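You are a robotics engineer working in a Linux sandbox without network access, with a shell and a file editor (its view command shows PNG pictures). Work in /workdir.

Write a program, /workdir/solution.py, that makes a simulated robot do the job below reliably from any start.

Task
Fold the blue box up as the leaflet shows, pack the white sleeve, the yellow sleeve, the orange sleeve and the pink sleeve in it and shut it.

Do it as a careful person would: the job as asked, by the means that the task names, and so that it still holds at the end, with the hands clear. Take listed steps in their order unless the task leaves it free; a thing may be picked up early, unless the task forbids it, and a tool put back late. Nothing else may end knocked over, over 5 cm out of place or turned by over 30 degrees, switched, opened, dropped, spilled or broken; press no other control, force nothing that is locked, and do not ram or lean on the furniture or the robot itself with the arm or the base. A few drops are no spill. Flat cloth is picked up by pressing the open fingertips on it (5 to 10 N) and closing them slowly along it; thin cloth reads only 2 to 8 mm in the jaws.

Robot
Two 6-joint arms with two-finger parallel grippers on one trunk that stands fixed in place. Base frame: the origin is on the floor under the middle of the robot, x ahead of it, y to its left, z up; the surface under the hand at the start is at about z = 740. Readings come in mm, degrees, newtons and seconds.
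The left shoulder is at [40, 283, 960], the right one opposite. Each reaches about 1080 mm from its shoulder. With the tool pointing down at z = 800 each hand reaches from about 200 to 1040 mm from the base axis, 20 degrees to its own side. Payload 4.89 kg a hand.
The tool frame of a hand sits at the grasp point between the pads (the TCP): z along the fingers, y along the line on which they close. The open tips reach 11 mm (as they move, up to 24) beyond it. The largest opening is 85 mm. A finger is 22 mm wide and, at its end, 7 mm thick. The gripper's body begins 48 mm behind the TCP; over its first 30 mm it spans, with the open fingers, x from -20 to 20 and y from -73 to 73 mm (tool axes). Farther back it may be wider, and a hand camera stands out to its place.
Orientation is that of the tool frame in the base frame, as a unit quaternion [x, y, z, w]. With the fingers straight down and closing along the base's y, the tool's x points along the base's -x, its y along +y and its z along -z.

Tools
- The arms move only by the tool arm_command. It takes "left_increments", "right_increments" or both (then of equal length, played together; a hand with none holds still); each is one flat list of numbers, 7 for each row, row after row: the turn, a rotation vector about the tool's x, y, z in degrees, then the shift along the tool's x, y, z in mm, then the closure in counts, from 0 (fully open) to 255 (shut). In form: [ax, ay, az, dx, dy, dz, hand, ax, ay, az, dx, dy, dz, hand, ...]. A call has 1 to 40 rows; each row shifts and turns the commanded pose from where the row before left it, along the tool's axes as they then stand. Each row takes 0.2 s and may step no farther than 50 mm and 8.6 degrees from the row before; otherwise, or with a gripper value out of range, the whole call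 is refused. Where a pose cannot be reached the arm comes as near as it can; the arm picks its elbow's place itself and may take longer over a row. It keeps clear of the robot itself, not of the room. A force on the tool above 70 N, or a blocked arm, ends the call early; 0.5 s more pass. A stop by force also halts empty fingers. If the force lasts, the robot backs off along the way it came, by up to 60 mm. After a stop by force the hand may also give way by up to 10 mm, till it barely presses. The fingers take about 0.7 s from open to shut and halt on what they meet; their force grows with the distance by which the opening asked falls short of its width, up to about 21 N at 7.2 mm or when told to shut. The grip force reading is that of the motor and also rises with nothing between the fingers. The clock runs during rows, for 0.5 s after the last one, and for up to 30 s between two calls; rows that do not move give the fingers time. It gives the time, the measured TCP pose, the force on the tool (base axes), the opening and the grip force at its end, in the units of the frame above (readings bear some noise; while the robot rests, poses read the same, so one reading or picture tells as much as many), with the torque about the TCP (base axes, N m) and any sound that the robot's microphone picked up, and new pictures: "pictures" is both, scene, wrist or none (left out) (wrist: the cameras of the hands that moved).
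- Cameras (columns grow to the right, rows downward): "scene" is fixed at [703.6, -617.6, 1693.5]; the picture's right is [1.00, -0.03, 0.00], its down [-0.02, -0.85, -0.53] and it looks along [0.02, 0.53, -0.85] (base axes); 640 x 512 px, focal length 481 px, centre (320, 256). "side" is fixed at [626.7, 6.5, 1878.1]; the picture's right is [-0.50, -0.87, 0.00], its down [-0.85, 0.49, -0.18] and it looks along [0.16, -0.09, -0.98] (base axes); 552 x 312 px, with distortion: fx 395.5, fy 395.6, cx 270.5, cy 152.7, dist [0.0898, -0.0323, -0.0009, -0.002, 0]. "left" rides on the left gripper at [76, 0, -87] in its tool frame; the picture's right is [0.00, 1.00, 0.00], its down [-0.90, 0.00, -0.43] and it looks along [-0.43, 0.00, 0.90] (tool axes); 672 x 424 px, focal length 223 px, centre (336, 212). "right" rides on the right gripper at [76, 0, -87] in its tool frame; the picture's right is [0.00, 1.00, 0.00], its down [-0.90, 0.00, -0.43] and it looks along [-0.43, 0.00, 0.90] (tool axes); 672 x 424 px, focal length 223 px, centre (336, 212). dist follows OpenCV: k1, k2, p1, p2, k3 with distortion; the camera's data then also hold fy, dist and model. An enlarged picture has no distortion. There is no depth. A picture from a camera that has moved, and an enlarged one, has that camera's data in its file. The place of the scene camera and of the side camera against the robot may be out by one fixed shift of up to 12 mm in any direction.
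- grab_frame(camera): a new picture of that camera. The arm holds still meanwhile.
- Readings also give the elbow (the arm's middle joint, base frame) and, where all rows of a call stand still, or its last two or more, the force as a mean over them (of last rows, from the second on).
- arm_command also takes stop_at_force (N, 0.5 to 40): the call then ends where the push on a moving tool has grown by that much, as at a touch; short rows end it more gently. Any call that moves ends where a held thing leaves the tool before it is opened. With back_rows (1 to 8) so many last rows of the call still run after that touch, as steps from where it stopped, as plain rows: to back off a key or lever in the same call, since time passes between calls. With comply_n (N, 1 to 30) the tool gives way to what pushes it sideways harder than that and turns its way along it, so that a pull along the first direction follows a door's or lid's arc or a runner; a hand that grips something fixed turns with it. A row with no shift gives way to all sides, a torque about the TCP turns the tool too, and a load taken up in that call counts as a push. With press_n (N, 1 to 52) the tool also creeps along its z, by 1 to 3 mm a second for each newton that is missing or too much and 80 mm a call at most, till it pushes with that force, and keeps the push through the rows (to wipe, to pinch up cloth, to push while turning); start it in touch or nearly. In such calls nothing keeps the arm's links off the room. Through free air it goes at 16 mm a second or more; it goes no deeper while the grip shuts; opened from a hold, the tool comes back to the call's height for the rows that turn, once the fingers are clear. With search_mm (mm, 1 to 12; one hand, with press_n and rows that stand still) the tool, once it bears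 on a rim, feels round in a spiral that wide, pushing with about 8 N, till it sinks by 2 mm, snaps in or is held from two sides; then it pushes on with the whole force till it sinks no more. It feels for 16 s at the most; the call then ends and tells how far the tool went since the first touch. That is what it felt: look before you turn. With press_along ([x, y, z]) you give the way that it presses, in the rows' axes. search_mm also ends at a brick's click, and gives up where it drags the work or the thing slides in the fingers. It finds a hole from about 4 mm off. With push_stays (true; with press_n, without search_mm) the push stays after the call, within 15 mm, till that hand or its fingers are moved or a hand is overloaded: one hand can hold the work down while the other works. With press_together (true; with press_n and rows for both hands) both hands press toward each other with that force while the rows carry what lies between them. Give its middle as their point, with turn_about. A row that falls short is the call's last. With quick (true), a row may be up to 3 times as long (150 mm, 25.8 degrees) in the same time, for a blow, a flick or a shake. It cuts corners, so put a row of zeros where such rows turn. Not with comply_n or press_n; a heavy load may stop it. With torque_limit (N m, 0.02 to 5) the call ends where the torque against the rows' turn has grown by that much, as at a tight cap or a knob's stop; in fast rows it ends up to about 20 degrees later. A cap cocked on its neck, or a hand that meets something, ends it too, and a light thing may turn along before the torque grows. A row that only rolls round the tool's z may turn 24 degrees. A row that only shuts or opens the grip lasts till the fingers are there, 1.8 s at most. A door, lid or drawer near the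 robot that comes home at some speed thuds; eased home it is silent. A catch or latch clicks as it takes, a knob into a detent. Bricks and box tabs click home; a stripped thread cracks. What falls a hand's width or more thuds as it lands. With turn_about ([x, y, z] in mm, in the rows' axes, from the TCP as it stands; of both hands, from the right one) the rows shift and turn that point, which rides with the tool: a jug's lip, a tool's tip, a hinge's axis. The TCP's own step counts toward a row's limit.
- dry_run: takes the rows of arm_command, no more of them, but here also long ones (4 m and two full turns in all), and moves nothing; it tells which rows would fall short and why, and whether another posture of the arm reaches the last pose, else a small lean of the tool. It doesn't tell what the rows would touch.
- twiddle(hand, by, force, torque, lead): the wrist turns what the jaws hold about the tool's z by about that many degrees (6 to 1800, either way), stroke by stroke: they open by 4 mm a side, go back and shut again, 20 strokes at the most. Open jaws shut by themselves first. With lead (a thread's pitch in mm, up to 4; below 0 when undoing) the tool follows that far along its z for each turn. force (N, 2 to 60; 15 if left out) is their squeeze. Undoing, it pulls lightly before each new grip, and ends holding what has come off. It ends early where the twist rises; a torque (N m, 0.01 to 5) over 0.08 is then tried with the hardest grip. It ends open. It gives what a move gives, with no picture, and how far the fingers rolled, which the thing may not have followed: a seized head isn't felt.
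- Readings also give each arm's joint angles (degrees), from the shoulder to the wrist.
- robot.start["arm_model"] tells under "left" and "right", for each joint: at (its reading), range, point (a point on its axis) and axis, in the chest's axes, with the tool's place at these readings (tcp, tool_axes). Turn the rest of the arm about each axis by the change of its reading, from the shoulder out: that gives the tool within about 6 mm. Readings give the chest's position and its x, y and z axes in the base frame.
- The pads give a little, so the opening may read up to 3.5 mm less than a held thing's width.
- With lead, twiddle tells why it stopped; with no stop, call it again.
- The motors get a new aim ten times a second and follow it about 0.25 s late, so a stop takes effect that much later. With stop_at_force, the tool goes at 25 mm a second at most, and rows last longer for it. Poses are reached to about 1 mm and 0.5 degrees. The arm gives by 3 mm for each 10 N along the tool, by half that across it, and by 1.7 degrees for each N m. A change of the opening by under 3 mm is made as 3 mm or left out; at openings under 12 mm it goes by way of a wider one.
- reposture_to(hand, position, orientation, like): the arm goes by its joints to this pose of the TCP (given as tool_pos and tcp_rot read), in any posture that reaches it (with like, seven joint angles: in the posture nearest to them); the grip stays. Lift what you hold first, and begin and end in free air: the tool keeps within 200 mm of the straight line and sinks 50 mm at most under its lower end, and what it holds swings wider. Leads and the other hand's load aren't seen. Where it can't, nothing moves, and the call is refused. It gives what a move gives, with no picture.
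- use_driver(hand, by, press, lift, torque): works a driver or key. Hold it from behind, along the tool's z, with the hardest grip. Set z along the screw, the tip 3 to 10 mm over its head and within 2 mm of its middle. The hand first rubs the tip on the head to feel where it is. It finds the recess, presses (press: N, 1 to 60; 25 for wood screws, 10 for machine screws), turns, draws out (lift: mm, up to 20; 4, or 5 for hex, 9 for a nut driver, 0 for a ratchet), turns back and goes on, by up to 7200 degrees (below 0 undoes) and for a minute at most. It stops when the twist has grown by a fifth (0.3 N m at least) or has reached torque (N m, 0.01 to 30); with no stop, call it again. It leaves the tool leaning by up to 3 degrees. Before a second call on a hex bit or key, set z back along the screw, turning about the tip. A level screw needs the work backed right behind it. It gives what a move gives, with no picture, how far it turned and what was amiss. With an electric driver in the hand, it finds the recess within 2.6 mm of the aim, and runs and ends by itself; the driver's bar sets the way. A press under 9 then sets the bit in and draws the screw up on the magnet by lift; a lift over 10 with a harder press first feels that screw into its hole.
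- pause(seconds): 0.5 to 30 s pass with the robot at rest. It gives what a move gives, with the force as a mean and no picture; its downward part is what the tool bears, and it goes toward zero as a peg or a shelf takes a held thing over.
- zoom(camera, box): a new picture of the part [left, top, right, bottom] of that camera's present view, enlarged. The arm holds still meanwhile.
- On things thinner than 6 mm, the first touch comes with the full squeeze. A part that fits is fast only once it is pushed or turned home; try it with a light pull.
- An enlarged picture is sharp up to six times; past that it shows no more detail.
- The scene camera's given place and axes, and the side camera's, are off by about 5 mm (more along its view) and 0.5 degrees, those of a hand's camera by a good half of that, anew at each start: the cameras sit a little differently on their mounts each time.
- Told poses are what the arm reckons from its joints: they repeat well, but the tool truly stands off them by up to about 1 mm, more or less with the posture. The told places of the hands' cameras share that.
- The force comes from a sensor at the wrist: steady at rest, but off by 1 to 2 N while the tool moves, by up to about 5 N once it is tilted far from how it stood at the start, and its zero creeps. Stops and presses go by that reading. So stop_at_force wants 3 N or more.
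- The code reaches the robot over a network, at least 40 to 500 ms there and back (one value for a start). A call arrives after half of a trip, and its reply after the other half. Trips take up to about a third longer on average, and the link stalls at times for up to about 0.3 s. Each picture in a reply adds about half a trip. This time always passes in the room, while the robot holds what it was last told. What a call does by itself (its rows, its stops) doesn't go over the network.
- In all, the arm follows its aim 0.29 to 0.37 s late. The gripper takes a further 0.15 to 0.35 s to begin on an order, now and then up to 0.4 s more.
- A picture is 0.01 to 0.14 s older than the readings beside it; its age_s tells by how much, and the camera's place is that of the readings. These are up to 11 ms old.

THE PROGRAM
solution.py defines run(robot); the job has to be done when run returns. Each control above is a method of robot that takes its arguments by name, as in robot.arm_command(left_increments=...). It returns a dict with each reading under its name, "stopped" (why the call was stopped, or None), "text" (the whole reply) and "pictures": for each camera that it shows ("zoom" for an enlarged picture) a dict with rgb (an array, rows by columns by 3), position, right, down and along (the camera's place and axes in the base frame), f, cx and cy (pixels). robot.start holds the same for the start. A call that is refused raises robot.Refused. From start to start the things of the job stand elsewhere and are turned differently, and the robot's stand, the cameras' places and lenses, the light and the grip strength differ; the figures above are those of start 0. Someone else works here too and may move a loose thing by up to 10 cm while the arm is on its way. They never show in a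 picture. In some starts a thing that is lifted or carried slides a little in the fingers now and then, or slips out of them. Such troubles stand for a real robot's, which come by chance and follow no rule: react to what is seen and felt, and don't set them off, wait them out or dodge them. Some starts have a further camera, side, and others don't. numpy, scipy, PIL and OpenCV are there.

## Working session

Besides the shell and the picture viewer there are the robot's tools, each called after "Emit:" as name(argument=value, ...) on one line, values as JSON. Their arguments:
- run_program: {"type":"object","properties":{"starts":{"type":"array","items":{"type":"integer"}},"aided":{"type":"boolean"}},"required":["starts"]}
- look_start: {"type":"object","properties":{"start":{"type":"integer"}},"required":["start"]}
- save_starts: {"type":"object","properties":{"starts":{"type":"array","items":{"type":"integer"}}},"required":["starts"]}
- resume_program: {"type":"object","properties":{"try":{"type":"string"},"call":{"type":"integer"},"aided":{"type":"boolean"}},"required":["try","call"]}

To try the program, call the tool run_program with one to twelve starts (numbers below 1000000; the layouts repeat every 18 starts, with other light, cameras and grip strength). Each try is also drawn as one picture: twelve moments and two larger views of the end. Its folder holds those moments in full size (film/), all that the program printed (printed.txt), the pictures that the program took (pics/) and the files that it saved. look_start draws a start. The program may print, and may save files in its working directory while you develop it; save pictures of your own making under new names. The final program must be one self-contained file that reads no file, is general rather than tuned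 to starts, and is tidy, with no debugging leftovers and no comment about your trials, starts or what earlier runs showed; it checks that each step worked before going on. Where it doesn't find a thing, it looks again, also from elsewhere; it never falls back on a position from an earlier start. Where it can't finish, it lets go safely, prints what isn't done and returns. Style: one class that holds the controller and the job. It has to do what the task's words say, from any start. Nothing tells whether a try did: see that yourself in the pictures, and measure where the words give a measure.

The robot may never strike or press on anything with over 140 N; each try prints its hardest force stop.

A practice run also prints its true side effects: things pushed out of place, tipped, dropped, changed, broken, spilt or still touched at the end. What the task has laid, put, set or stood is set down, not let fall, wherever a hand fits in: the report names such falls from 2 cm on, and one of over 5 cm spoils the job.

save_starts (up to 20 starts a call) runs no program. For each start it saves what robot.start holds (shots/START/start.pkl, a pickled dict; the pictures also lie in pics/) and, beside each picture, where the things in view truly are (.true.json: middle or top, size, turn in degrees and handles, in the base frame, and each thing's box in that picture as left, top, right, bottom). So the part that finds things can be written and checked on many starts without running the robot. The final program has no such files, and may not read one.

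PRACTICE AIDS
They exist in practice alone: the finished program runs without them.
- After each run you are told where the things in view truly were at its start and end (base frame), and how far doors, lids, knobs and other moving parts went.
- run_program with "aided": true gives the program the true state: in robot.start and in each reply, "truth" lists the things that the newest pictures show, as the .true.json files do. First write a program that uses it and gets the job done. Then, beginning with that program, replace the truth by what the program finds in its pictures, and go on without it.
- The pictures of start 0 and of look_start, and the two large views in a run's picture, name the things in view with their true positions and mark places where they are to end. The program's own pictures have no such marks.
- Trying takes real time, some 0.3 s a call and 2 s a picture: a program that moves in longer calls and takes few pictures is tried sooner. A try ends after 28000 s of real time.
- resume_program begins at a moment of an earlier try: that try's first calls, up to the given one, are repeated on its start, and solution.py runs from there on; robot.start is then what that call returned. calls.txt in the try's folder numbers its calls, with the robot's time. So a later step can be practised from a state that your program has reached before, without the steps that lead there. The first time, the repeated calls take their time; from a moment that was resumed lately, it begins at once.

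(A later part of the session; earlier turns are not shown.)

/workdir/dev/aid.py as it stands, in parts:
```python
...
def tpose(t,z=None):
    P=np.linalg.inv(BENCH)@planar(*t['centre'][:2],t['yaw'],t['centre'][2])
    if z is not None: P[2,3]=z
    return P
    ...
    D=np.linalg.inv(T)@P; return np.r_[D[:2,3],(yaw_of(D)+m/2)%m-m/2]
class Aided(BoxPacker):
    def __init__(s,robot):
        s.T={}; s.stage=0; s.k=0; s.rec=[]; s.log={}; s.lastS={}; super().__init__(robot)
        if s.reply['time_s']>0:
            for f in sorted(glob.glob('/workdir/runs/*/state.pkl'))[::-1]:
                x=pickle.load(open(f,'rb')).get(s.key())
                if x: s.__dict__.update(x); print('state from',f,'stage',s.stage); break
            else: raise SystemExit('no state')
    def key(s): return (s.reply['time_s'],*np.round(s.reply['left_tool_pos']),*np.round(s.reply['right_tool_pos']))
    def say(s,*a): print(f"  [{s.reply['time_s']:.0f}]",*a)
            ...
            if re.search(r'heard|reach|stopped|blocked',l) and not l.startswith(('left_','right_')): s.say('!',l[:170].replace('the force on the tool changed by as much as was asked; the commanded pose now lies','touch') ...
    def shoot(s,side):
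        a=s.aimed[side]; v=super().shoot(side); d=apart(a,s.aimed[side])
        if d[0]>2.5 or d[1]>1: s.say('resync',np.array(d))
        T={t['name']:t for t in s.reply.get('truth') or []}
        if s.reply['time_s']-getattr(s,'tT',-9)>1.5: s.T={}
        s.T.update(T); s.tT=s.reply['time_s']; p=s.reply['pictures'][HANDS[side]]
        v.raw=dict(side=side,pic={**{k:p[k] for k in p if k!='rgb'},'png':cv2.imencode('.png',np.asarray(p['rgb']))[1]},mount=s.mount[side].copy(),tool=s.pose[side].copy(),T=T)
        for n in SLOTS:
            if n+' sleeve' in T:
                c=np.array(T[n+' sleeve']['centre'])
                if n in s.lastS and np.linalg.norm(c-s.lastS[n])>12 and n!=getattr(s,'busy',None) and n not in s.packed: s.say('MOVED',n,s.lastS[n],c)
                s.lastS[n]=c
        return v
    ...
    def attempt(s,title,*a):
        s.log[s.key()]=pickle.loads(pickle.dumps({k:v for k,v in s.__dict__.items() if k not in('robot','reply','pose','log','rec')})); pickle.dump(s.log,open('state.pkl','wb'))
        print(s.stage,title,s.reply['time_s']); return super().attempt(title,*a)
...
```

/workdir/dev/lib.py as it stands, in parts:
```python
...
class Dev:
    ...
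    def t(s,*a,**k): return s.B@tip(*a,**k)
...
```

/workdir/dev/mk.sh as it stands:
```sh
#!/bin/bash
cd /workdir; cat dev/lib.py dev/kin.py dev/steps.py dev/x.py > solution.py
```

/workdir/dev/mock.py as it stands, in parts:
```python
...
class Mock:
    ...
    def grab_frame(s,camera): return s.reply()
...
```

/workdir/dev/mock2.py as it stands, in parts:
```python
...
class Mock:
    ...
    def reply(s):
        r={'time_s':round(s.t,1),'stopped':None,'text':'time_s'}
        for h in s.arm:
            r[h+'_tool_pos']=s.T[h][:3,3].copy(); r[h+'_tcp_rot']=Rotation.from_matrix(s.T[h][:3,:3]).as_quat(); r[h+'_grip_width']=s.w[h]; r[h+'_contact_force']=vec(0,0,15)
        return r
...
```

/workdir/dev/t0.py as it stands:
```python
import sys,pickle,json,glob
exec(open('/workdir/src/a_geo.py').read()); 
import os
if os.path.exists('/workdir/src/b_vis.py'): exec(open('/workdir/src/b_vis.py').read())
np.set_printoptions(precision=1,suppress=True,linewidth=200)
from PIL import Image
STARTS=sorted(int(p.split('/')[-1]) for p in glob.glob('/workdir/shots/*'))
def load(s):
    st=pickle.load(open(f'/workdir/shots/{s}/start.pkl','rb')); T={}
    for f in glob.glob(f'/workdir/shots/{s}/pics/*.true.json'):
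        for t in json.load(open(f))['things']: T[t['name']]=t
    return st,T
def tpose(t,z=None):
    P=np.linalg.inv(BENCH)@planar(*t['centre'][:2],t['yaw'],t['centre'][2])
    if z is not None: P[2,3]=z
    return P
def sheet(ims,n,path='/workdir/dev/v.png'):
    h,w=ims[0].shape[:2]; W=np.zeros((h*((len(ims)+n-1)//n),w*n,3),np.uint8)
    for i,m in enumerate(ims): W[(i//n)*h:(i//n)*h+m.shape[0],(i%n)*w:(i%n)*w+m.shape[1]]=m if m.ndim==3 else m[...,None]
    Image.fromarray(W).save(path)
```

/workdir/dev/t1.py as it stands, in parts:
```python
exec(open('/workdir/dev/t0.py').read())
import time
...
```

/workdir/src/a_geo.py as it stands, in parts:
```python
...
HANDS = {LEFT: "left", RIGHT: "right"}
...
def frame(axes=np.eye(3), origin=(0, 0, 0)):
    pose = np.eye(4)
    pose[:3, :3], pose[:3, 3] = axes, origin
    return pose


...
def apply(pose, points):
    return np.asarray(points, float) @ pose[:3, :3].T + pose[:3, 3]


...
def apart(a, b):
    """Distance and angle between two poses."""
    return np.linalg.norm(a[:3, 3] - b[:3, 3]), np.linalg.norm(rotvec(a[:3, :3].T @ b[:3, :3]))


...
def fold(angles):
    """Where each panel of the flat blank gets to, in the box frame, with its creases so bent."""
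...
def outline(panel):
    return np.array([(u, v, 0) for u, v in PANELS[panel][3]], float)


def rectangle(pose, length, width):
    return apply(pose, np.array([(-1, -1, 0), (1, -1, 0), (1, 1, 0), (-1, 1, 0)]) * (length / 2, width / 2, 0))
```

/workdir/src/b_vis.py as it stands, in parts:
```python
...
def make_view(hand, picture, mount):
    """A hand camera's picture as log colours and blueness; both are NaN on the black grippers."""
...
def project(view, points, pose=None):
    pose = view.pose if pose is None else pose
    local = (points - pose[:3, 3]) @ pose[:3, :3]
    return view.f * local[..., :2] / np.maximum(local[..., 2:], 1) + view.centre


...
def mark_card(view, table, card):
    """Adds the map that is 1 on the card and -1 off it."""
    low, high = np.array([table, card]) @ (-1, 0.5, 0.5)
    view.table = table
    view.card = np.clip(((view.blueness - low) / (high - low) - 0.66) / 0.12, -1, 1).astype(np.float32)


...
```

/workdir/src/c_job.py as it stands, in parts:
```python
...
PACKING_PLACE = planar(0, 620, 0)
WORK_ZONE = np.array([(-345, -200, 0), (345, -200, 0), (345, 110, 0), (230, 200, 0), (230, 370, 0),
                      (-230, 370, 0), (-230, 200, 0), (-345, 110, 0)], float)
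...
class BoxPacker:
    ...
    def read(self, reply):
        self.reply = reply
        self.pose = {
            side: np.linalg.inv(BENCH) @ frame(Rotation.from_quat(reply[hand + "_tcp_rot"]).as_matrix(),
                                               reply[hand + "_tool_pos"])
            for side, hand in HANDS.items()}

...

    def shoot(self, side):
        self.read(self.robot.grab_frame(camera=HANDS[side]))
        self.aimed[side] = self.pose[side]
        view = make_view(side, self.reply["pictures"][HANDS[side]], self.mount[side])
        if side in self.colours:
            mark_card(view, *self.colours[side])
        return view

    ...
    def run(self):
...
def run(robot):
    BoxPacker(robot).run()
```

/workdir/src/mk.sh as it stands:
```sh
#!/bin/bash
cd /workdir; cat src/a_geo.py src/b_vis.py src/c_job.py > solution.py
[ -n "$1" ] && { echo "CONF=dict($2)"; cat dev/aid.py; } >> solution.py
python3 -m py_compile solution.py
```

Emit:
run_program(starts=[5,0,103], aided=true)

```text
start 5: the program crashed; ended at 3 s after 2 calls; force stops 0; side effects: none; picture: runs/036_start5/film.png
truly, at the start (base frame, mm): blue box middle [604.0, 97.0, 741.0], turned -142.0 degrees; white sleeve middle [547.0, 415.0, 762.0], turned -153.0 degrees; blue box inside top [607.0, 94.0, 742.0], turned -142.0 degrees; yellow sleeve middle [657.0, 568.0, 762.0], turned 117.0 degrees; orange sleeve middle [558.0, -235.0, 762.0], turned -13.0 degrees; pink sleeve middle [578.0, -366.0, 762.0], turned 175.0 degrees; blue box right back ear middle [555.0, -78.0, 741.0], turned to 0.0 degrees (shut 90.0, open 0.0); blue box right lid wing middle [639.0, -157.0, 741.0], turned to 0.0 degrees (shut 90.0, open 0.0); blue box right outer wall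 middle [490.0, 8.0, 741.0], turned to 0.0 degrees (shut 90.0, open 0.0); blue box right wall top middle [464.0, -12.0, 741.0], turned to 0.0 degrees (shut 90.0, open 0.0); blue box right inner wall middle [438.0, -32.0, 741.0], turned to 0.0 degrees (shut 90.0, open 0.0); blue box back wall middle [671.0, 10.0, 741.0], turned to -0.0 degrees (shut 90.0, open 0.0); blue box lid middle [738.0, -75.0, 741.0], turned to 0.0 degrees (shut 90.0, open 0.0); blue box right front ear middle [422.0, 92.0, 741.0], turned to -0.0 degrees (shut 90.0, open 0.0); blue box left front ear middle [654.0, 272.0, 741.0], turned to -0.0 degrees (shut 90.0, open 0.0); blue box tuck flap middle [803.0, -158.0, 741.0], turned to -0.0 degrees (shut 90.0, open 0.0)
truly, at the end (base frame, mm): blue box middle [604.0, 97.0, 741.0], turned -142.0 degrees; white sleeve middle [547.0, 415.0, 762.0], turned -153.0 degrees; blue box inside top [607.0, 94.0, 742.0], turned -142.0 degrees; yellow sleeve middle [657.0, 568.0, 762.0], turned 117.0 degrees; orange sleeve middle [558.0, -235.0, 762.0], turned -13.0 degrees; pink sleeve middle [578.0, -366.0, 762.0], turned 175.0 degrees; blue box right lid wing middle [639.0, -157.0, 741.0], turned to 0.0 degrees (shut 90.0, open 0.0); blue box left front ear middle [654.0, 272.0, 741.0], turned to -0.0 degrees (shut 90.0, open 0.0); blue box left outer wall middle [718.0, 186.0, 741.0], turned to 0.0 degrees (shut 90.0, open 0.0); blue box left wall top middle [745.0, 206.0, 741.0], turned to 0.0 degrees (shut 90.0, open 0.0); blue box front wall middle [537.0, 183.0, 741.0], turned to 0.0 degrees (shut 90.0, open 0.0); blue box left inner wall middle [771.0, 226.0, 741.0], turned to 0.0 degrees (shut 90.0, open 0.0); blue box right back ear middle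 [555.0, -78.0, 741.0], turned to 0.0 degrees (shut 90.0, open 0.0); blue box lid middle [738.0, -75.0, 741.0], turned to 0.0 degrees (shut 90.0, open 0.0); blue box tuck flap middle [803.0, -158.0, 741.0], turned to -0.0 degrees (shut 90.0, open 0.0); blue box left back ear middle [786.0, 102.0, 741.0], turned to 0.0 degrees (shut 90.0, open 0.0)
truly, parts that move: blue box right back ear turns from 90 (shut) to 0 (open) degrees: 0 at the start, 0 to 0 on the way, 0 at the end; blue box right lid wing turns from 90 (shut) to 0 (open) degrees: 0 at the start, 0 to 0 on the way, 0 at the end; blue box right outer wall turns from 90 (shut) to 0 (open) degrees: 0 at the start, 0 to 0 on the way, 0 at the end; blue box right wall top turns from 90 (shut) to 0 (open) degrees: 0 at the start, 0 to 0 on the way, 0 at the end; blue box right inner wall turns from 90 (shut) to 0 (open) degrees: 0 at the start, 0 to 0 on the way, 0 at the end; blue box back wall turns from 90 (shut) to 0 (open) degrees: -0 at the start, -0 to -0 on the way, -0 at the end; blue box lid turns from 90 (shut) to 0 (open) degrees: 0 at the start, 0 to 0 on the way, 0 at the end; blue box right front ear turns from 90 (shut) to 0 (open) degrees: -0 at the start, -0 to -0 on the way, -0 at the end
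0 find the blank and the sleeves 0.0
Traceback (most recent call last):
  File "solution.py", line 1398, in run
    def run(robot): Aided(robot).run()
                    ~~~~~~~~~~~~~~~~^^
  File "solution.py", line 1395, in run
    if s.stage>CONF.get('last',99) or not s.attempt(*S[s.stage]): break
                                          ~~~~~~~~~^^^^^^^^^^^^^
  File "solution.py", line 1391, in attempt
    print(s.stage,title,s.reply['time_s']); return super().attempt(title,*a)
                                                   ~~~~~~~~~~~~~~~^^^^^^^^^^
  File "solution.py", line 1254, in attempt
    action(*arguments)
    ~~~~~~^^^^^^^^^^^^
  File "solution.py", line 1346, in survey
    super().survey(); s.check_box(True); s.say('table',s.table.ravel(),'mounts',*[np.r_[rotvec(m[:3,:3]),m[:3,3]] for m in s.mount.values()])
    ~~~~~~~~~~~~~~^^
  File "solution.py", line 714, in survey
    views = self.sweep(SURVEY)
  File "solution.py", line 1332, in sweep
    V=super().sweep(st); s.T={}
  File "solution.py", line 709, in sweep
    views += [self.shoot(side) for side in HANDS]
              ~~~~~~~~~~^^^^^^
  File "solution.py", line 1316, in shoot
    a=s.aimed[side]; v=super().shoot(side); d=apart(a,s.aimed[side])
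                       ~~~~~~~~~~~~~^^^^^^
  File "solution.py", line 696, in shoot
    self.read(self.robot.grab_frame(camera=HANDS[side]))
    ~~~~~~~~~^^^^^^^^^^^^^^^^^^^^^^^^^^^^^^^^^^^^^^^^^^^
  File "solution.py", line 1312, in read
    super().read(r)
    ~~~~~~~~~~~~^^^
  File "solution.py", line 561, in read
    side: np.linalg.inv(BENCH) @ frame(Rotation.from_quat(reply[hand + "_tcp_rot"]).as_matrix(),
                                                          ~~~~~^^^^^^^^^^^^^^^^^^^
KeyError: 'left_tcp_rot'

start 0: the program crashed; ended at 3 s after 2 calls; force stops 0; side effects: none; picture: runs/036_start0/film.png
truly, at the start (base frame, mm): blue box middle [735.0, -145.0, 741.0], turned -31.0 degrees; white sleeve middle [829.0, 371.0, 762.0], turned -168.0 degrees; blue box inside top [737.0, -141.0, 742.0], turned -31.0 degrees; yellow sleeve middle [728.0, 273.0, 762.0], turned 167.0 degrees; orange sleeve middle [809.0, -376.0, 762.0], turned 7.0 degrees; pink sleeve middle [671.0, -410.0, 762.0], turned 61.0 degrees; blue box left front ear middle [553.0, -161.0, 741.0], turned to -0.0 degrees (shut 90.0, open 0.0); blue box front wall middle [678.0, -238.0, 741.0], turned to 0.0 degrees (shut 90.0, open 0.0); blue box left lid wing middle [740.0, 112.0, 741.0], turned to 0.0 degrees (shut 90.0, open 0.0); blue box right front ear middle [804.0, -313.0, 741.0], turned to -0.0 degrees (shut 90.0, open 0.0); blue box left outer wall middle [611.0, -70.0, 741.0], turned to 0.0 degrees (shut 90.0, open 0.0); blue box left back ear middle [665.0, 24.0, 741.0], turned to 0.0 degrees (shut 90.0, open 0.0); blue box left wall top middle [583.0, -53.0, 741.0], turned to 0.0 degrees (shut 90.0, open 0.0); blue box left inner wall middle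 [554.0, -35.0, 741.0], turned to 0.0 degrees (shut 90.0, open 0.0); blue box right outer wall middle [858.0, -220.0, 741.0], turned to 0.0 degrees (shut 90.0, open 0.0); blue box right wall top middle [886.0, -237.0, 741.0], turned to 0.0 degrees (shut 90.0, open 0.0)
truly, at the end (base frame, mm): blue box middle [735.0, -145.0, 741.0], turned -31.0 degrees; white sleeve middle [829.0, 371.0, 762.0], turned -168.0 degrees; blue box inside top [737.0, -141.0, 742.0], turned -31.0 degrees; yellow sleeve middle [728.0, 273.0, 762.0], turned 167.0 degrees; orange sleeve middle [809.0, -376.0, 762.0], turned 7.0 degrees; pink sleeve middle [671.0, -410.0, 762.0], turned 61.0 degrees; blue box front wall middle [678.0, -238.0, 741.0], turned to 0.0 degrees (shut 90.0, open 0.0); blue box left front ear middle [553.0, -161.0, 741.0], turned to -0.0 degrees (shut 90.0, open 0.0); blue box left lid wing middle [740.0, 112.0, 741.0], turned to 0.0 degrees (shut 90.0, open 0.0); blue box left outer wall middle [611.0, -70.0, 741.0], turned to 0.0 degrees (shut 90.0, open 0.0); blue box left wall top middle [583.0, -53.0, 741.0], turned to 0.0 degrees (shut 90.0, open 0.0); blue box left back ear middle [665.0, 24.0, 741.0], turned to 0.0 degrees (shut 90.0, open 0.0); blue box left inner wall middle [554.0, -35.0, 741.0], turned to 0.0 degrees (shut 90.0, open 0.0); blue box right front ear middle [804.0, -313.0, 741.0], turned to -0.0 degrees (shut 90.0, open 0.0); blue box back wall middle [791.0, -51.0, 741.0], turned to -0.0 degrees (shut 90.0, open 0.0); blue box right outer wall middle [858.0, -220.0, 741.0], turned to 0.0 degrees (shut 90.0, open 0.0)
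truly, parts that move: blue box left front ear turns from 90 (shut) to 0 (open) degrees: -0 at the start, -0 to -0 on the way, -0 at the end; blue box front wall turns from 90 (shut) to 0 (open) degrees: 0 at the start, 0 to 0 on the way, 0 at the end; blue box left lid wing turns from 90 (shut) to 0 (open) degrees: 0 at the start, 0 to 0 on the way, 0 at the end; blue box right front ear turns from 90 (shut) to 0 (open) degrees: -0 at the start, -0 to -0 on the way, -0 at the end; blue box left outer wall turns from 90 (shut) to 0 (open) degrees: 0 at the start, 0 to 0 on the way, 0 at the end; blue box left back ear turns from 90 (shut) to 0 (open) degrees: 0 at the start, 0 to 0 on the way, 0 at the end; blue box left wall top turns from 90 (shut) to 0 (open) degrees: 0 at the start, 0 to 0 on the way, 0 at the end; blue box left inner wall turns from 90 (shut) to 0 (open) degrees: 0 at the start, 0 to 0 on the way, 0 at the end
0 find the blank and the sleeves 0.0
Traceback (most recent call last):
  File "solution.py", line 1398, in run
    def run(robot): Aided(robot).run()
                    ~~~~~~~~~~~~~~~~^^
  File "solution.py", line 1395, in run
    if s.stage>CONF.get('last',99) or not s.attempt(*S[s.stage]): break
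                                          ~~~~~~~~~^^^^^^^^^^^^^
  File "solution.py", line 1391, in attempt
    print(s.stage,title,s.reply['time_s']); return super().attempt(title,*a)
                                                   ~~~~~~~~~~~~~~~^^^^^^^^^^
  File "solution.py", line 1254, in attempt
    action(*arguments)
    ~~~~~~^^^^^^^^^^^^
  File "solution.py", line 1346, in survey
    super().survey(); s.check_box(True); s.say('table',s.table.ravel(),'mounts',*[np.r_[rotvec(m[:3,:3]),m[:3,3]] for m in s.mount.values()])
    ~~~~~~~~~~~~~~^^
  File "solution.py", line 714, in survey
    views = self.sweep(SURVEY)
  File "solution.py", line 1332, in sweep
    V=super().sweep(st); s.T={}
  File "solution.py", line 709, in sweep
    views += [self.shoot(side) for side in HANDS]
              ~~~~~~~~~~^^^^^^
  File "solution.py", line 1316, in shoot
    a=s.aimed[side]; v=super().shoot(side); d=apart(a,s.aimed[side])
                       ~~~~~~~~~~~~~^^^^^^
  File "solution.py", line 696, in shoot
    self.read(self.robot.grab_frame(camera=HANDS[side]))
    ~~~~~~~~~^^^^^^^^^^^^^^^^^^^^^^^^^^^^^^^^^^^^^^^^^^^
  File "solution.py", line 1312, in read
    super().read(r)
    ~~~~~~~~~~~~^^^
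  File "solution.py", line 561, in read
    side: np.linalg.inv(BENCH) @ frame(Rotation.from_quat(reply[hand + "_tcp_rot"]).as_matrix(),
                                                          ~~~~~^^^^^^^^^^^^^^^^^^^
KeyError: 'left_tcp_rot'

start 103: the program crashed; ended at 4 s after 2 calls; force stops 0; side effects: none; picture: runs/036_start103/film.png
truly, at the start (base frame, mm): blue box middle [654.0, -51.0, 741.0], turned -90.0 degrees; white sleeve middle [690.0, 271.0, 762.0], turned -16.0 degrees; blue box inside top [658.0, -51.0, 742.0], turned -90.0 degrees; yellow sleeve middle [832.0, 389.0, 762.0], turned -39.0 degrees; orange sleeve middle [627.0, -344.0, 762.0], turned -8.0 degrees; pink sleeve middle [670.0, -542.0, 762.0], turned -53.0 degrees; blue box left inner wall middle [653.0, 159.0, 741.0], turned to 0.0 degrees (shut 90.0, open 0.0); blue box left wall top middle [653.0, 126.0, 741.0], turned to 0.0 degrees (shut 90.0, open 0.0); blue box left front ear middle [545.0, 95.0, 741.0], turned to -0.0 degrees (shut 90.0, open 0.0); blue box left outer wall middle [653.0, 93.0, 741.0], turned to 0.0 degrees (shut 90.0, open 0.0); blue box right inner wall middle [655.0, -262.0, 741.0], turned to 0.0 degrees (shut 90.0, open 0.0); blue box right wall top middle [655.0, -229.0, 741.0], turned to 0.0 degrees (shut 90.0, open 0.0); blue box left back ear middle [761.0, 96.0, 741.0], turned to 0.0 degrees (shut 90.0, open 0.0); blue box right outer wall middle [655.0, -196.0, 741.0], turned to 0.0 degrees (shut 90.0, open 0.0); blue box right back ear middle [763.0, -197.0, 741.0], turned to 0.0 degrees (shut 90.0, open 0.0); blue box front wall middle [545.0, -52.0, 741.0], turned to 0.0 degrees (shut 90.0, open 0.0)
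truly, at the end (base frame, mm): blue box middle [654.0, -51.0, 741.0], turned -90.0 degrees; white sleeve middle [690.0, 271.0, 762.0], turned -16.0 degrees; blue box inside top [658.0, -51.0, 742.0], turned -90.0 degrees; yellow sleeve middle [832.0, 389.0, 762.0], turned -39.0 degrees; orange sleeve middle [627.0, -344.0, 762.0], turned -8.0 degrees; pink sleeve middle [670.0, -542.0, 762.0], turned -53.0 degrees; blue box right outer wall middle [655.0, -196.0, 741.0], turned to 0.0 degrees (shut 90.0, open 0.0); blue box right wall top middle [655.0, -229.0, 741.0], turned to 0.0 degrees (shut 90.0, open 0.0); blue box left inner wall middle [653.0, 159.0, 741.0], turned to 0.0 degrees (shut 90.0, open 0.0); blue box right inner wall middle [655.0, -262.0, 741.0], turned to 0.0 degrees (shut 90.0, open 0.0); blue box left wall top middle [653.0, 126.0, 741.0], turned to 0.0 degrees (shut 90.0, open 0.0); blue box right front ear middle [547.0, -199.0, 741.0], turned to -0.0 degrees (shut 90.0, open 0.0); blue box left outer wall middle [653.0, 93.0, 741.0], turned to 0.0 degrees (shut 90.0, open 0.0); blue box right back ear middle [763.0, -197.0, 741.0], turned to 0.0 degrees (shut 90.0, open 0.0); blue box left front ear middle [545.0, 95.0, 741.0], turned to -0.0 degrees (shut 90.0, open 0.0); blue box left back ear middle [761.0, 96.0, 741.0], turned to 0.0 degrees (shut 90.0, open 0.0)
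truly, parts that move: blue box left inner wall turns from 90 (shut) to 0 (open) degrees: 0 at the start, 0 to 0 on the way, 0 at the end; blue box left wall top turns from 90 (shut) to 0 (open) degrees: 0 at the start, 0 to 0 on the way, 0 at the end; blue box left front ear turns from 90 (shut) to 0 (open) degrees: -0 at the start, -0 to -0 on the way, -0 at the end; blue box left outer wall turns from 90 (shut) to 0 (open) degrees: 0 at the start, 0 to 0 on the way, 0 at the end; blue box right inner wall turns from 90 (shut) to 0 (open) degrees: 0 at the start, 0 to 0 on the way, 0 at the end; blue box right wall top turns from 90 (shut) to 0 (open) degrees: 0 at the start, 0 to 0 on the way, 0 at the end; blue box left back ear turns from 90 (shut) to 0 (open) degrees: 0 at the start, 0 to 0 on the way, 0 at the end; blue box right outer wall turns from 90 (shut) to 0 (open) degrees: 0 at the start, 0 to 0 on the way, 0 at the end
0 find the blank and the sleeves 0.0
Traceback (most recent call last):
  File "solution.py", line 1398, in run
    def run(robot): Aided(robot).run()
                    ~~~~~~~~~~~~~~~~^^
  File "solution.py", line 1395, in run
    if s.stage>CONF.get('last',99) or not s.attempt(*S[s.stage]): break
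                                          ~~~~~~~~~^^^^^^^^^^^^^
  File "solution.py", line 1391, in attempt
    print(s.stage,title,s.reply['time_s']); return super().attempt(title,*a)
                                                   ~~~~~~~~~~~~~~~^^^^^^^^^^
  File "solution.py", line 1254, in attempt
    action(*arguments)
    ~~~~~~^^^^^^^^^^^^
  File "solution.py", line 1346, in survey
    super().survey(); s.check_box(True); s.say('table',s.table.ravel(),'mounts',*[np.r_[rotvec(m[:3,:3]),m[:3,3]] for m in s.mount.values()])
    ~~~~~~~~~~~~~~^^
  File "solution.py", line 714, in survey
    views = self.sweep(SURVEY)
  File "solution.py", line 1332, in sweep
    V=super().sweep(st); s.T={}
  File "solution.py", line 709, in sweep
    views += [self.shoot(side) for side in HANDS]
              ~~~~~~~~~~^^^^^^
  File "solution.py", line 1316, in shoot
    a=s.aimed[side]; v=super().shoot(side); d=apart(a,s.aimed[side])
                       ~~~~~~~~~~~~~^^^^^^
  File "solution.py", line 696, in shoot
    self.read(self.robot.grab_frame(camera=HANDS[side]))
    ~~~~~~~~~^^^^^^^^^^^^^^^^^^^^^^^^^^^^^^^^^^^^^^^^^^^
  File "solution.py", line 1312, in read
    super().read(r)
    ~~~~~~~~~~~~^^^
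  File "solution.py", line 561, in read
    side: np.linalg.inv(BENCH) @ frame(Rotation.from_quat(reply[hand + "_tcp_rot"]).as_matrix(),
                                                          ~~~~~^^^^^^^^^^^^^^^^^^^
KeyError: 'left_tcp_rot'
```

```bash
cd /workdir && python3 - <<'E'
p='/workdir/src/c_job.py'; s=open(p).read()
s=s.replace('''        self.read(self.robot.grab_frame(camera=HANDS[side]))
        self.aimed[side] = self.pose[side]
        view = make_view(side, self.reply["pictures"][HANDS[side]], self.mount[side])
''','''        """A picture from a hand that rests in free air."""
        shift, turn = apart(self.aimed[side], self.pose[side])
        if shift > 1.2 or turn > 0.6:
            self.aimed[side] = self.pose[side]
        view = make_view(side, self.picture(side), self.mount[side])
''')
s=s.replace('''    def shoot(self, side):
''','''    def picture(self, side):
        return self.robot.grab_frame(camera=HANDS[side])["pictures"][HANDS[side]]

    def shoot(self, side):
''')
a=s.index('WORK_ZONE ='); b=s.index('SLOTS =')
s=s[:a]+'''WORK_ZONE = np.array([(-345, -200, 0), (345, -200, 0), (335, 40, 0), (305, 150, 0), (220, 180, 0), (220, 370, 0),
                      (-220, 370, 0), (-220, 180, 0), (-305, 150, 0), (-335, 40, 0)], float)
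'''+s[b:]
open(p,'w').write(s)
p='/workdir/dev/aid.py'; s=open(p).read()
s=s.replace('''    def shoot(s,side):
        a=s.aimed[side]; v=super().shoot(side); d=apart(a,s.aimed[side])
        if d[0]>2.5 or d[1]>1: s.say('resync',np.array(d))
        T={t['name']:t for t in s.reply.get('truth') or []}
''','''    def picture(s,side):
        s.shot=s.robot.grab_frame(camera=HANDS[side]); return s.shot['pictures'][HANDS[side]]
    def shoot(s,side):
        a=s.aimed[side]; v=super().shoot(side); d=apart(a,s.aimed[side])
        c=apply(np.linalg.inv(s.pose[side]),(v.pose@np.linalg.inv(s.mount[side]))[:3,3])-(76,0,-87)
        if d[0]>0 or np.abs(c).max()>.8: s.say('resync',np.array(d),c)
        T={t['name']:t for t in s.shot.get('truth') or []}
''').replace("p=s.reply['pictures'][HANDS[side]]","p=s.shot['pictures'][HANDS[side]]").replace("'log','rec')","'log','rec','shot')")
s=s.replace("def run(robot): Aided(robot).run()","""def run(robot):
    try: Aided(robot).run()
    except Exception: print(''.join(traceback.format_exc().split('\\n')[-12:])[-700:])""")
open(p,'w').write(s)
E
src/mk.sh aid "last=5"
```

```text
(no output)
```

Emit:
run_program(starts=[5], aided=true)

```text
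start 5: the program ran to its end; ended at 202 s after 90 calls; force stops 0; side effects: none; picture: runs/037_start5/film.png
truly, at the start (base frame, mm): blue box middle [604.0, 97.0, 741.0], turned -142.0 degrees; white sleeve middle [547.0, 415.0, 762.0], turned -153.0 degrees; blue box inside top [607.0, 94.0, 742.0], turned -142.0 degrees; yellow sleeve middle [657.0, 568.0, 762.0], turned 117.0 degrees; orange sleeve middle [558.0, -235.0, 762.0], turned -13.0 degrees; pink sleeve middle [578.0, -366.0, 762.0], turned 175.0 degrees; blue box right back ear middle [555.0, -78.0, 741.0], turned to 0.0 degrees (shut 90.0, open 0.0); blue box right lid wing middle [639.0, -157.0, 741.0], turned to 0.0 degrees (shut 90.0, open 0.0); blue box right outer wall middle [490.0, 8.0, 741.0], turned to 0.0 degrees (shut 90.0, open 0.0); blue box right wall top middle [464.0, -12.0, 741.0], turned to 0.0 degrees (shut 90.0, open 0.0); blue box right inner wall middle [438.0, -32.0, 741.0], turned to 0.0 degrees (shut 90.0, open 0.0); blue box back wall middle [671.0, 10.0, 741.0], turned to -0.0 degrees (shut 90.0, open 0.0); blue box lid middle [738.0, -75.0, 741.0], turned to 0.0 degrees (shut 90.0, open 0.0); blue box right front ear middle [422.0, 92.0, 741.0], turned to -0.0 degrees (shut 90.0, open 0.0); blue box left front ear middle [654.0, 272.0, 741.0], turned to -0.0 degrees (shut 90.0, open 0.0); blue box tuck flap middle [803.0, -158.0, 741.0], turned to -0.0 degrees (shut 90.0, open 0.0)
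truly, at the end (base frame, mm): blue box middle [473.0, 15.0, 767.0], turned -91.0 degrees; white sleeve middle [547.0, 415.0, 762.0], turned -153.0 degrees; blue box inside top [477.0, 15.0, 767.0], turned -91.0 degrees; yellow sleeve middle [657.0, 568.0, 762.0], turned 117.0 degrees; orange sleeve middle [715.0, -324.0, 762.0], turned -61.0 degrees; pink sleeve middle [589.0, -388.0, 762.0], turned -150.0 degrees; blue box left front ear middle [373.0, 163.0, 804.0], turned to -0.0 degrees (shut 90.0, open 0.0); blue box right front ear middle [369.0, -131.0, 804.0], turned to 0.0 degrees (shut 90.0, open 0.0); blue box left inner wall middle [476.0, 225.0, 768.0], turned to -0.0 degrees (shut 90.0, open 0.0); blue box right inner wall middle [470.0, -196.0, 768.0], turned to -0.1 degrees (shut 90.0, open 0.0); blue box left wall top middle [475.0, 192.0, 768.0], turned to 0.6 degrees (shut 90.0, open 0.0); blue box right wall top middle [471.0, -163.0, 768.0], turned to 0.9 degrees (shut 90.0, open 0.0); blue box left outer wall middle [475.0, 159.0, 768.0], turned to 0.5 degrees (shut 90.0, open 0.0); blue box right outer wall middle [471.0, -130.0, 768.0], turned to 0.4 degrees (shut 90.0, open 0.0); blue box front wall middle [370.0, 16.0, 805.0], turned to 1.3 degrees (shut 90.0, open 0.0)
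truly, parts that move: blue box right back ear turns from 90 (shut) to 0 (open) degrees: 0 at the start, 0 to 0.1 on the way, 0 at the end; blue box right lid wing turns from 90 (shut) to 0 (open) degrees: 0 at the start, 0 to 0.1 on the way, 0.1 at the end; blue box right outer wall turns from 90 (shut) to 0 (open) degrees: 0 at the start, -0.1 to 0.4 on the way, 0.4 at the end; blue box right wall top turns from 90 (shut) to 0 (open) degrees: 0 at the start, 0 to 1.1 on the way, 0.9 at the end; blue box right inner wall turns from 90 (shut) to 0 (open) degrees: 0 at the start, -0.1 to 0 on the way, -0.1 at the end; blue box back wall turns from 90 (shut) to 0 (open) degrees: -0 at the start, -0 to 55.2 on the way, 19.9 at the end; blue box lid turns from 90 (shut) to 0 (open) degrees: 0 at the start, -0.4 to 0.1 on the way, -0.4 at the end; blue box right front ear turns from 90 (shut) to 0 (open) degrees: -0 at the start, -0 to -0 on the way, 0 at the end
0 find the blank and the sleeves 0.0
  [2] resync [0. 0.] [1.3 0.4 0.5]
  [2] resync [0. 0.] [ 2.2 -1.1 -0.5]
  [7] resync [0. 0.] [ 0.7  1.  -0.4]
  [10] resync [0. 0.] [ 1.   0.7 -1. ]
  [10] sleeves w [ 2.1 -0.5  0.6] y [ 1.1  0.9 -0.6] o [-1.3 -1.  -0.4] p [0.8 1.1 0. ]
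  [10] box [-97. 604. -52.] err [ 1.2 -0.4 -0. ] 
  [10] table [-699.   427.3  502.9  947.3] mounts [-0.1 -0.   0.2  0.2  0.   1. ] [-0.2 -0.  -0.1 -1.3 -0.5 -3. ]
1 set sleeves out of the way 10.0
  [21] resync [0. 0.] [ 0.9 -1.  -0.5]
  [31] resync [0. 0.] [ 1.  -0.4 -0.6]
  [34] ! stopped in row 3 (right hand): touch on the row's line, as far along as the tool got
  [41] resync [0. 0.] [ 0.7 -1.3 -0.2]
  [52] resync [0. 0.] [ 0.2 -1.3 -0. ]
  [52] slide [-19.3   7.1] true [0.4 0.2] 0 BAD
2 bring the blank to the table's edge 58.0
  [64] resync [0. 0.] [ 0.7  0.9 -1.1]
  [64] box [-97. 604. -52.] err [ 1.4 -0.   0.1] 
  [84] ! stopped in row 3 (right hand): the held thing left the tool; the commanded pose is now the measured one
  [89] box [-17. 465.  -2.] err [-0.  -1.6 -0.2] 
3 start the back crease 88.7
  [102] ! right hand out of reach, approached as far as the arm can: row 17 (row 17: the arm would meet the robot's body; short by 15.0 mm and 0.0 degrees)
  [116] resync [1.9 0.7] [ 1.   1.1 -0.6]
  [116] box [-15. 471.  -1.] err [ 0.3 -4.4  0.1] back ?-1 BAD
Could not start the back crease: the crease back stands at -1 degrees.
  [154] box [-15. 472.  -1.] err [ 0.2 -5.1  0.1] back ?-1 BAD
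Could not start the back crease: the crease back stands at -1 degrees.
  [191] resync [0. 0.] [ 1.   1.2 -0.7]
  [191] box [-15. 473.  -1.] err [ 0.1 -5.3  0. ] back ?-1 BAD
Could not start the back crease: the crease back stands at -1 degrees.
```

View /workdir/runs/037_start5/film.png

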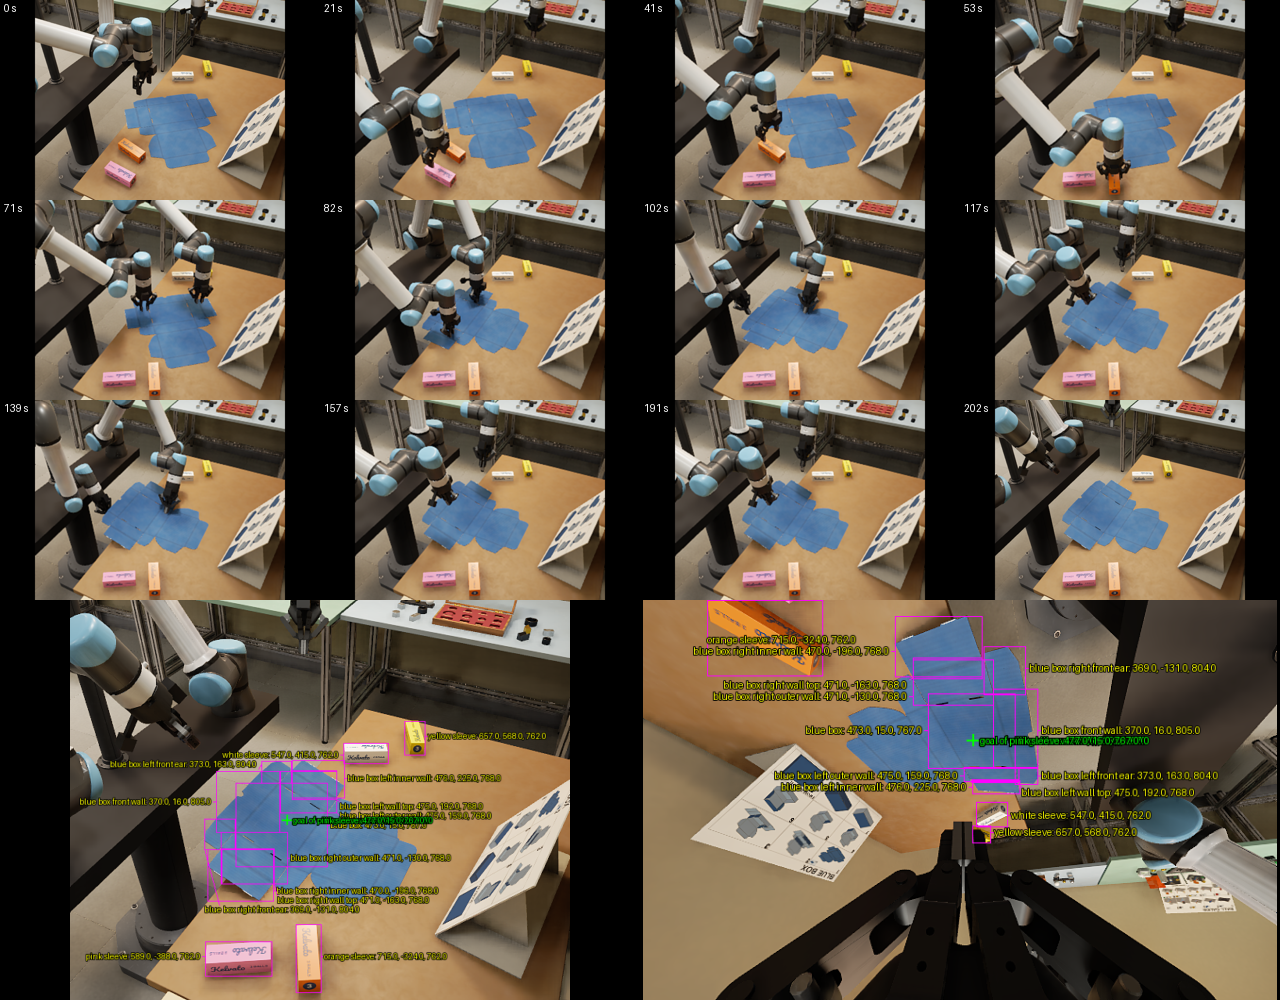

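```bash
cd /workdir && cat > dev/rec.py <<'E'
exec(open('/workdir/dev/t0.py').read()); exec(open('/workdir/src/c_job.py').read())
_a=open('/workdir/dev/aid.py').read(); exec(_a[:_a.index('class Aided')])
def recs(pat,kind=''):
    return sorted(f for p in pat.split(',') for f in glob.glob(f'/workdir/runs/{p}*/rec_*{kind}*.pkl'))
def lrec(f):
    R=pickle.load(open(f,'rb')); V=[]
    for r in R['views']:
        pic={**r['pic'],'rgb':cv2.imdecode(r['pic']['png'],1)}; v=make_view(r['side'],pic,r['mount']); v.rgb=pic['rgb']; v.tool=r['tool']; v.T=r['T']
        if r['side'] in R['colours']: mark_card(v,*R['colours'][r['side']])
        V.append(v)
    R['V']=V; R['f']=f.split('/')[-2][:14]+'/'+f.split('/')[-1][4:-4]; return R
def lines(im,v,P,col,k=1,closed=True):
    cv2.polylines(im,[np.round((np.clip(project(v,P),-9999,9999)*k+(k-1)/2)*16).astype(np.int32)],closed,col,1,cv2.LINE_AA,4)
def drawbox(im,v,box,ang,col=(255,0,0),k=1):
    for n,P in fold(ang).items(): lines(im,v,apply(box@P,outline(n)),col,k)
    return im
def drawsl(im,v,P,col=(255,0,0),k=1,top=False):
    for z in (22,) if top else (22,-22): lines(im,v,rectangle(P@frame(origin=(0,0,z)),132,44),col,k)
    return im
E
python3 - <<'E'
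exec(open('/workdir/dev/rec.py').read())
ims=[]
for f in recs('037','grip'):
    R=lrec(f); v=R['V'][0]; ims.append(drawsl(v.rgb.copy(),v,tpose(R['T'][R['name']+' sleeve']),(0,255,0),top=True))
R=lrec(recs('037','refind')[2]); v=R['V'][0]; ims.append(drawsl(v.rgb.copy(),v,tpose(R['T'][R['name']+' sleeve']),(0,255,0)))
R=lrec(recs('037','sweep')[0]); ims+=[R['V'][i].rgb for i in(1,3,5)]
sheet(ims,2)
E
```

```text
(no output)
```

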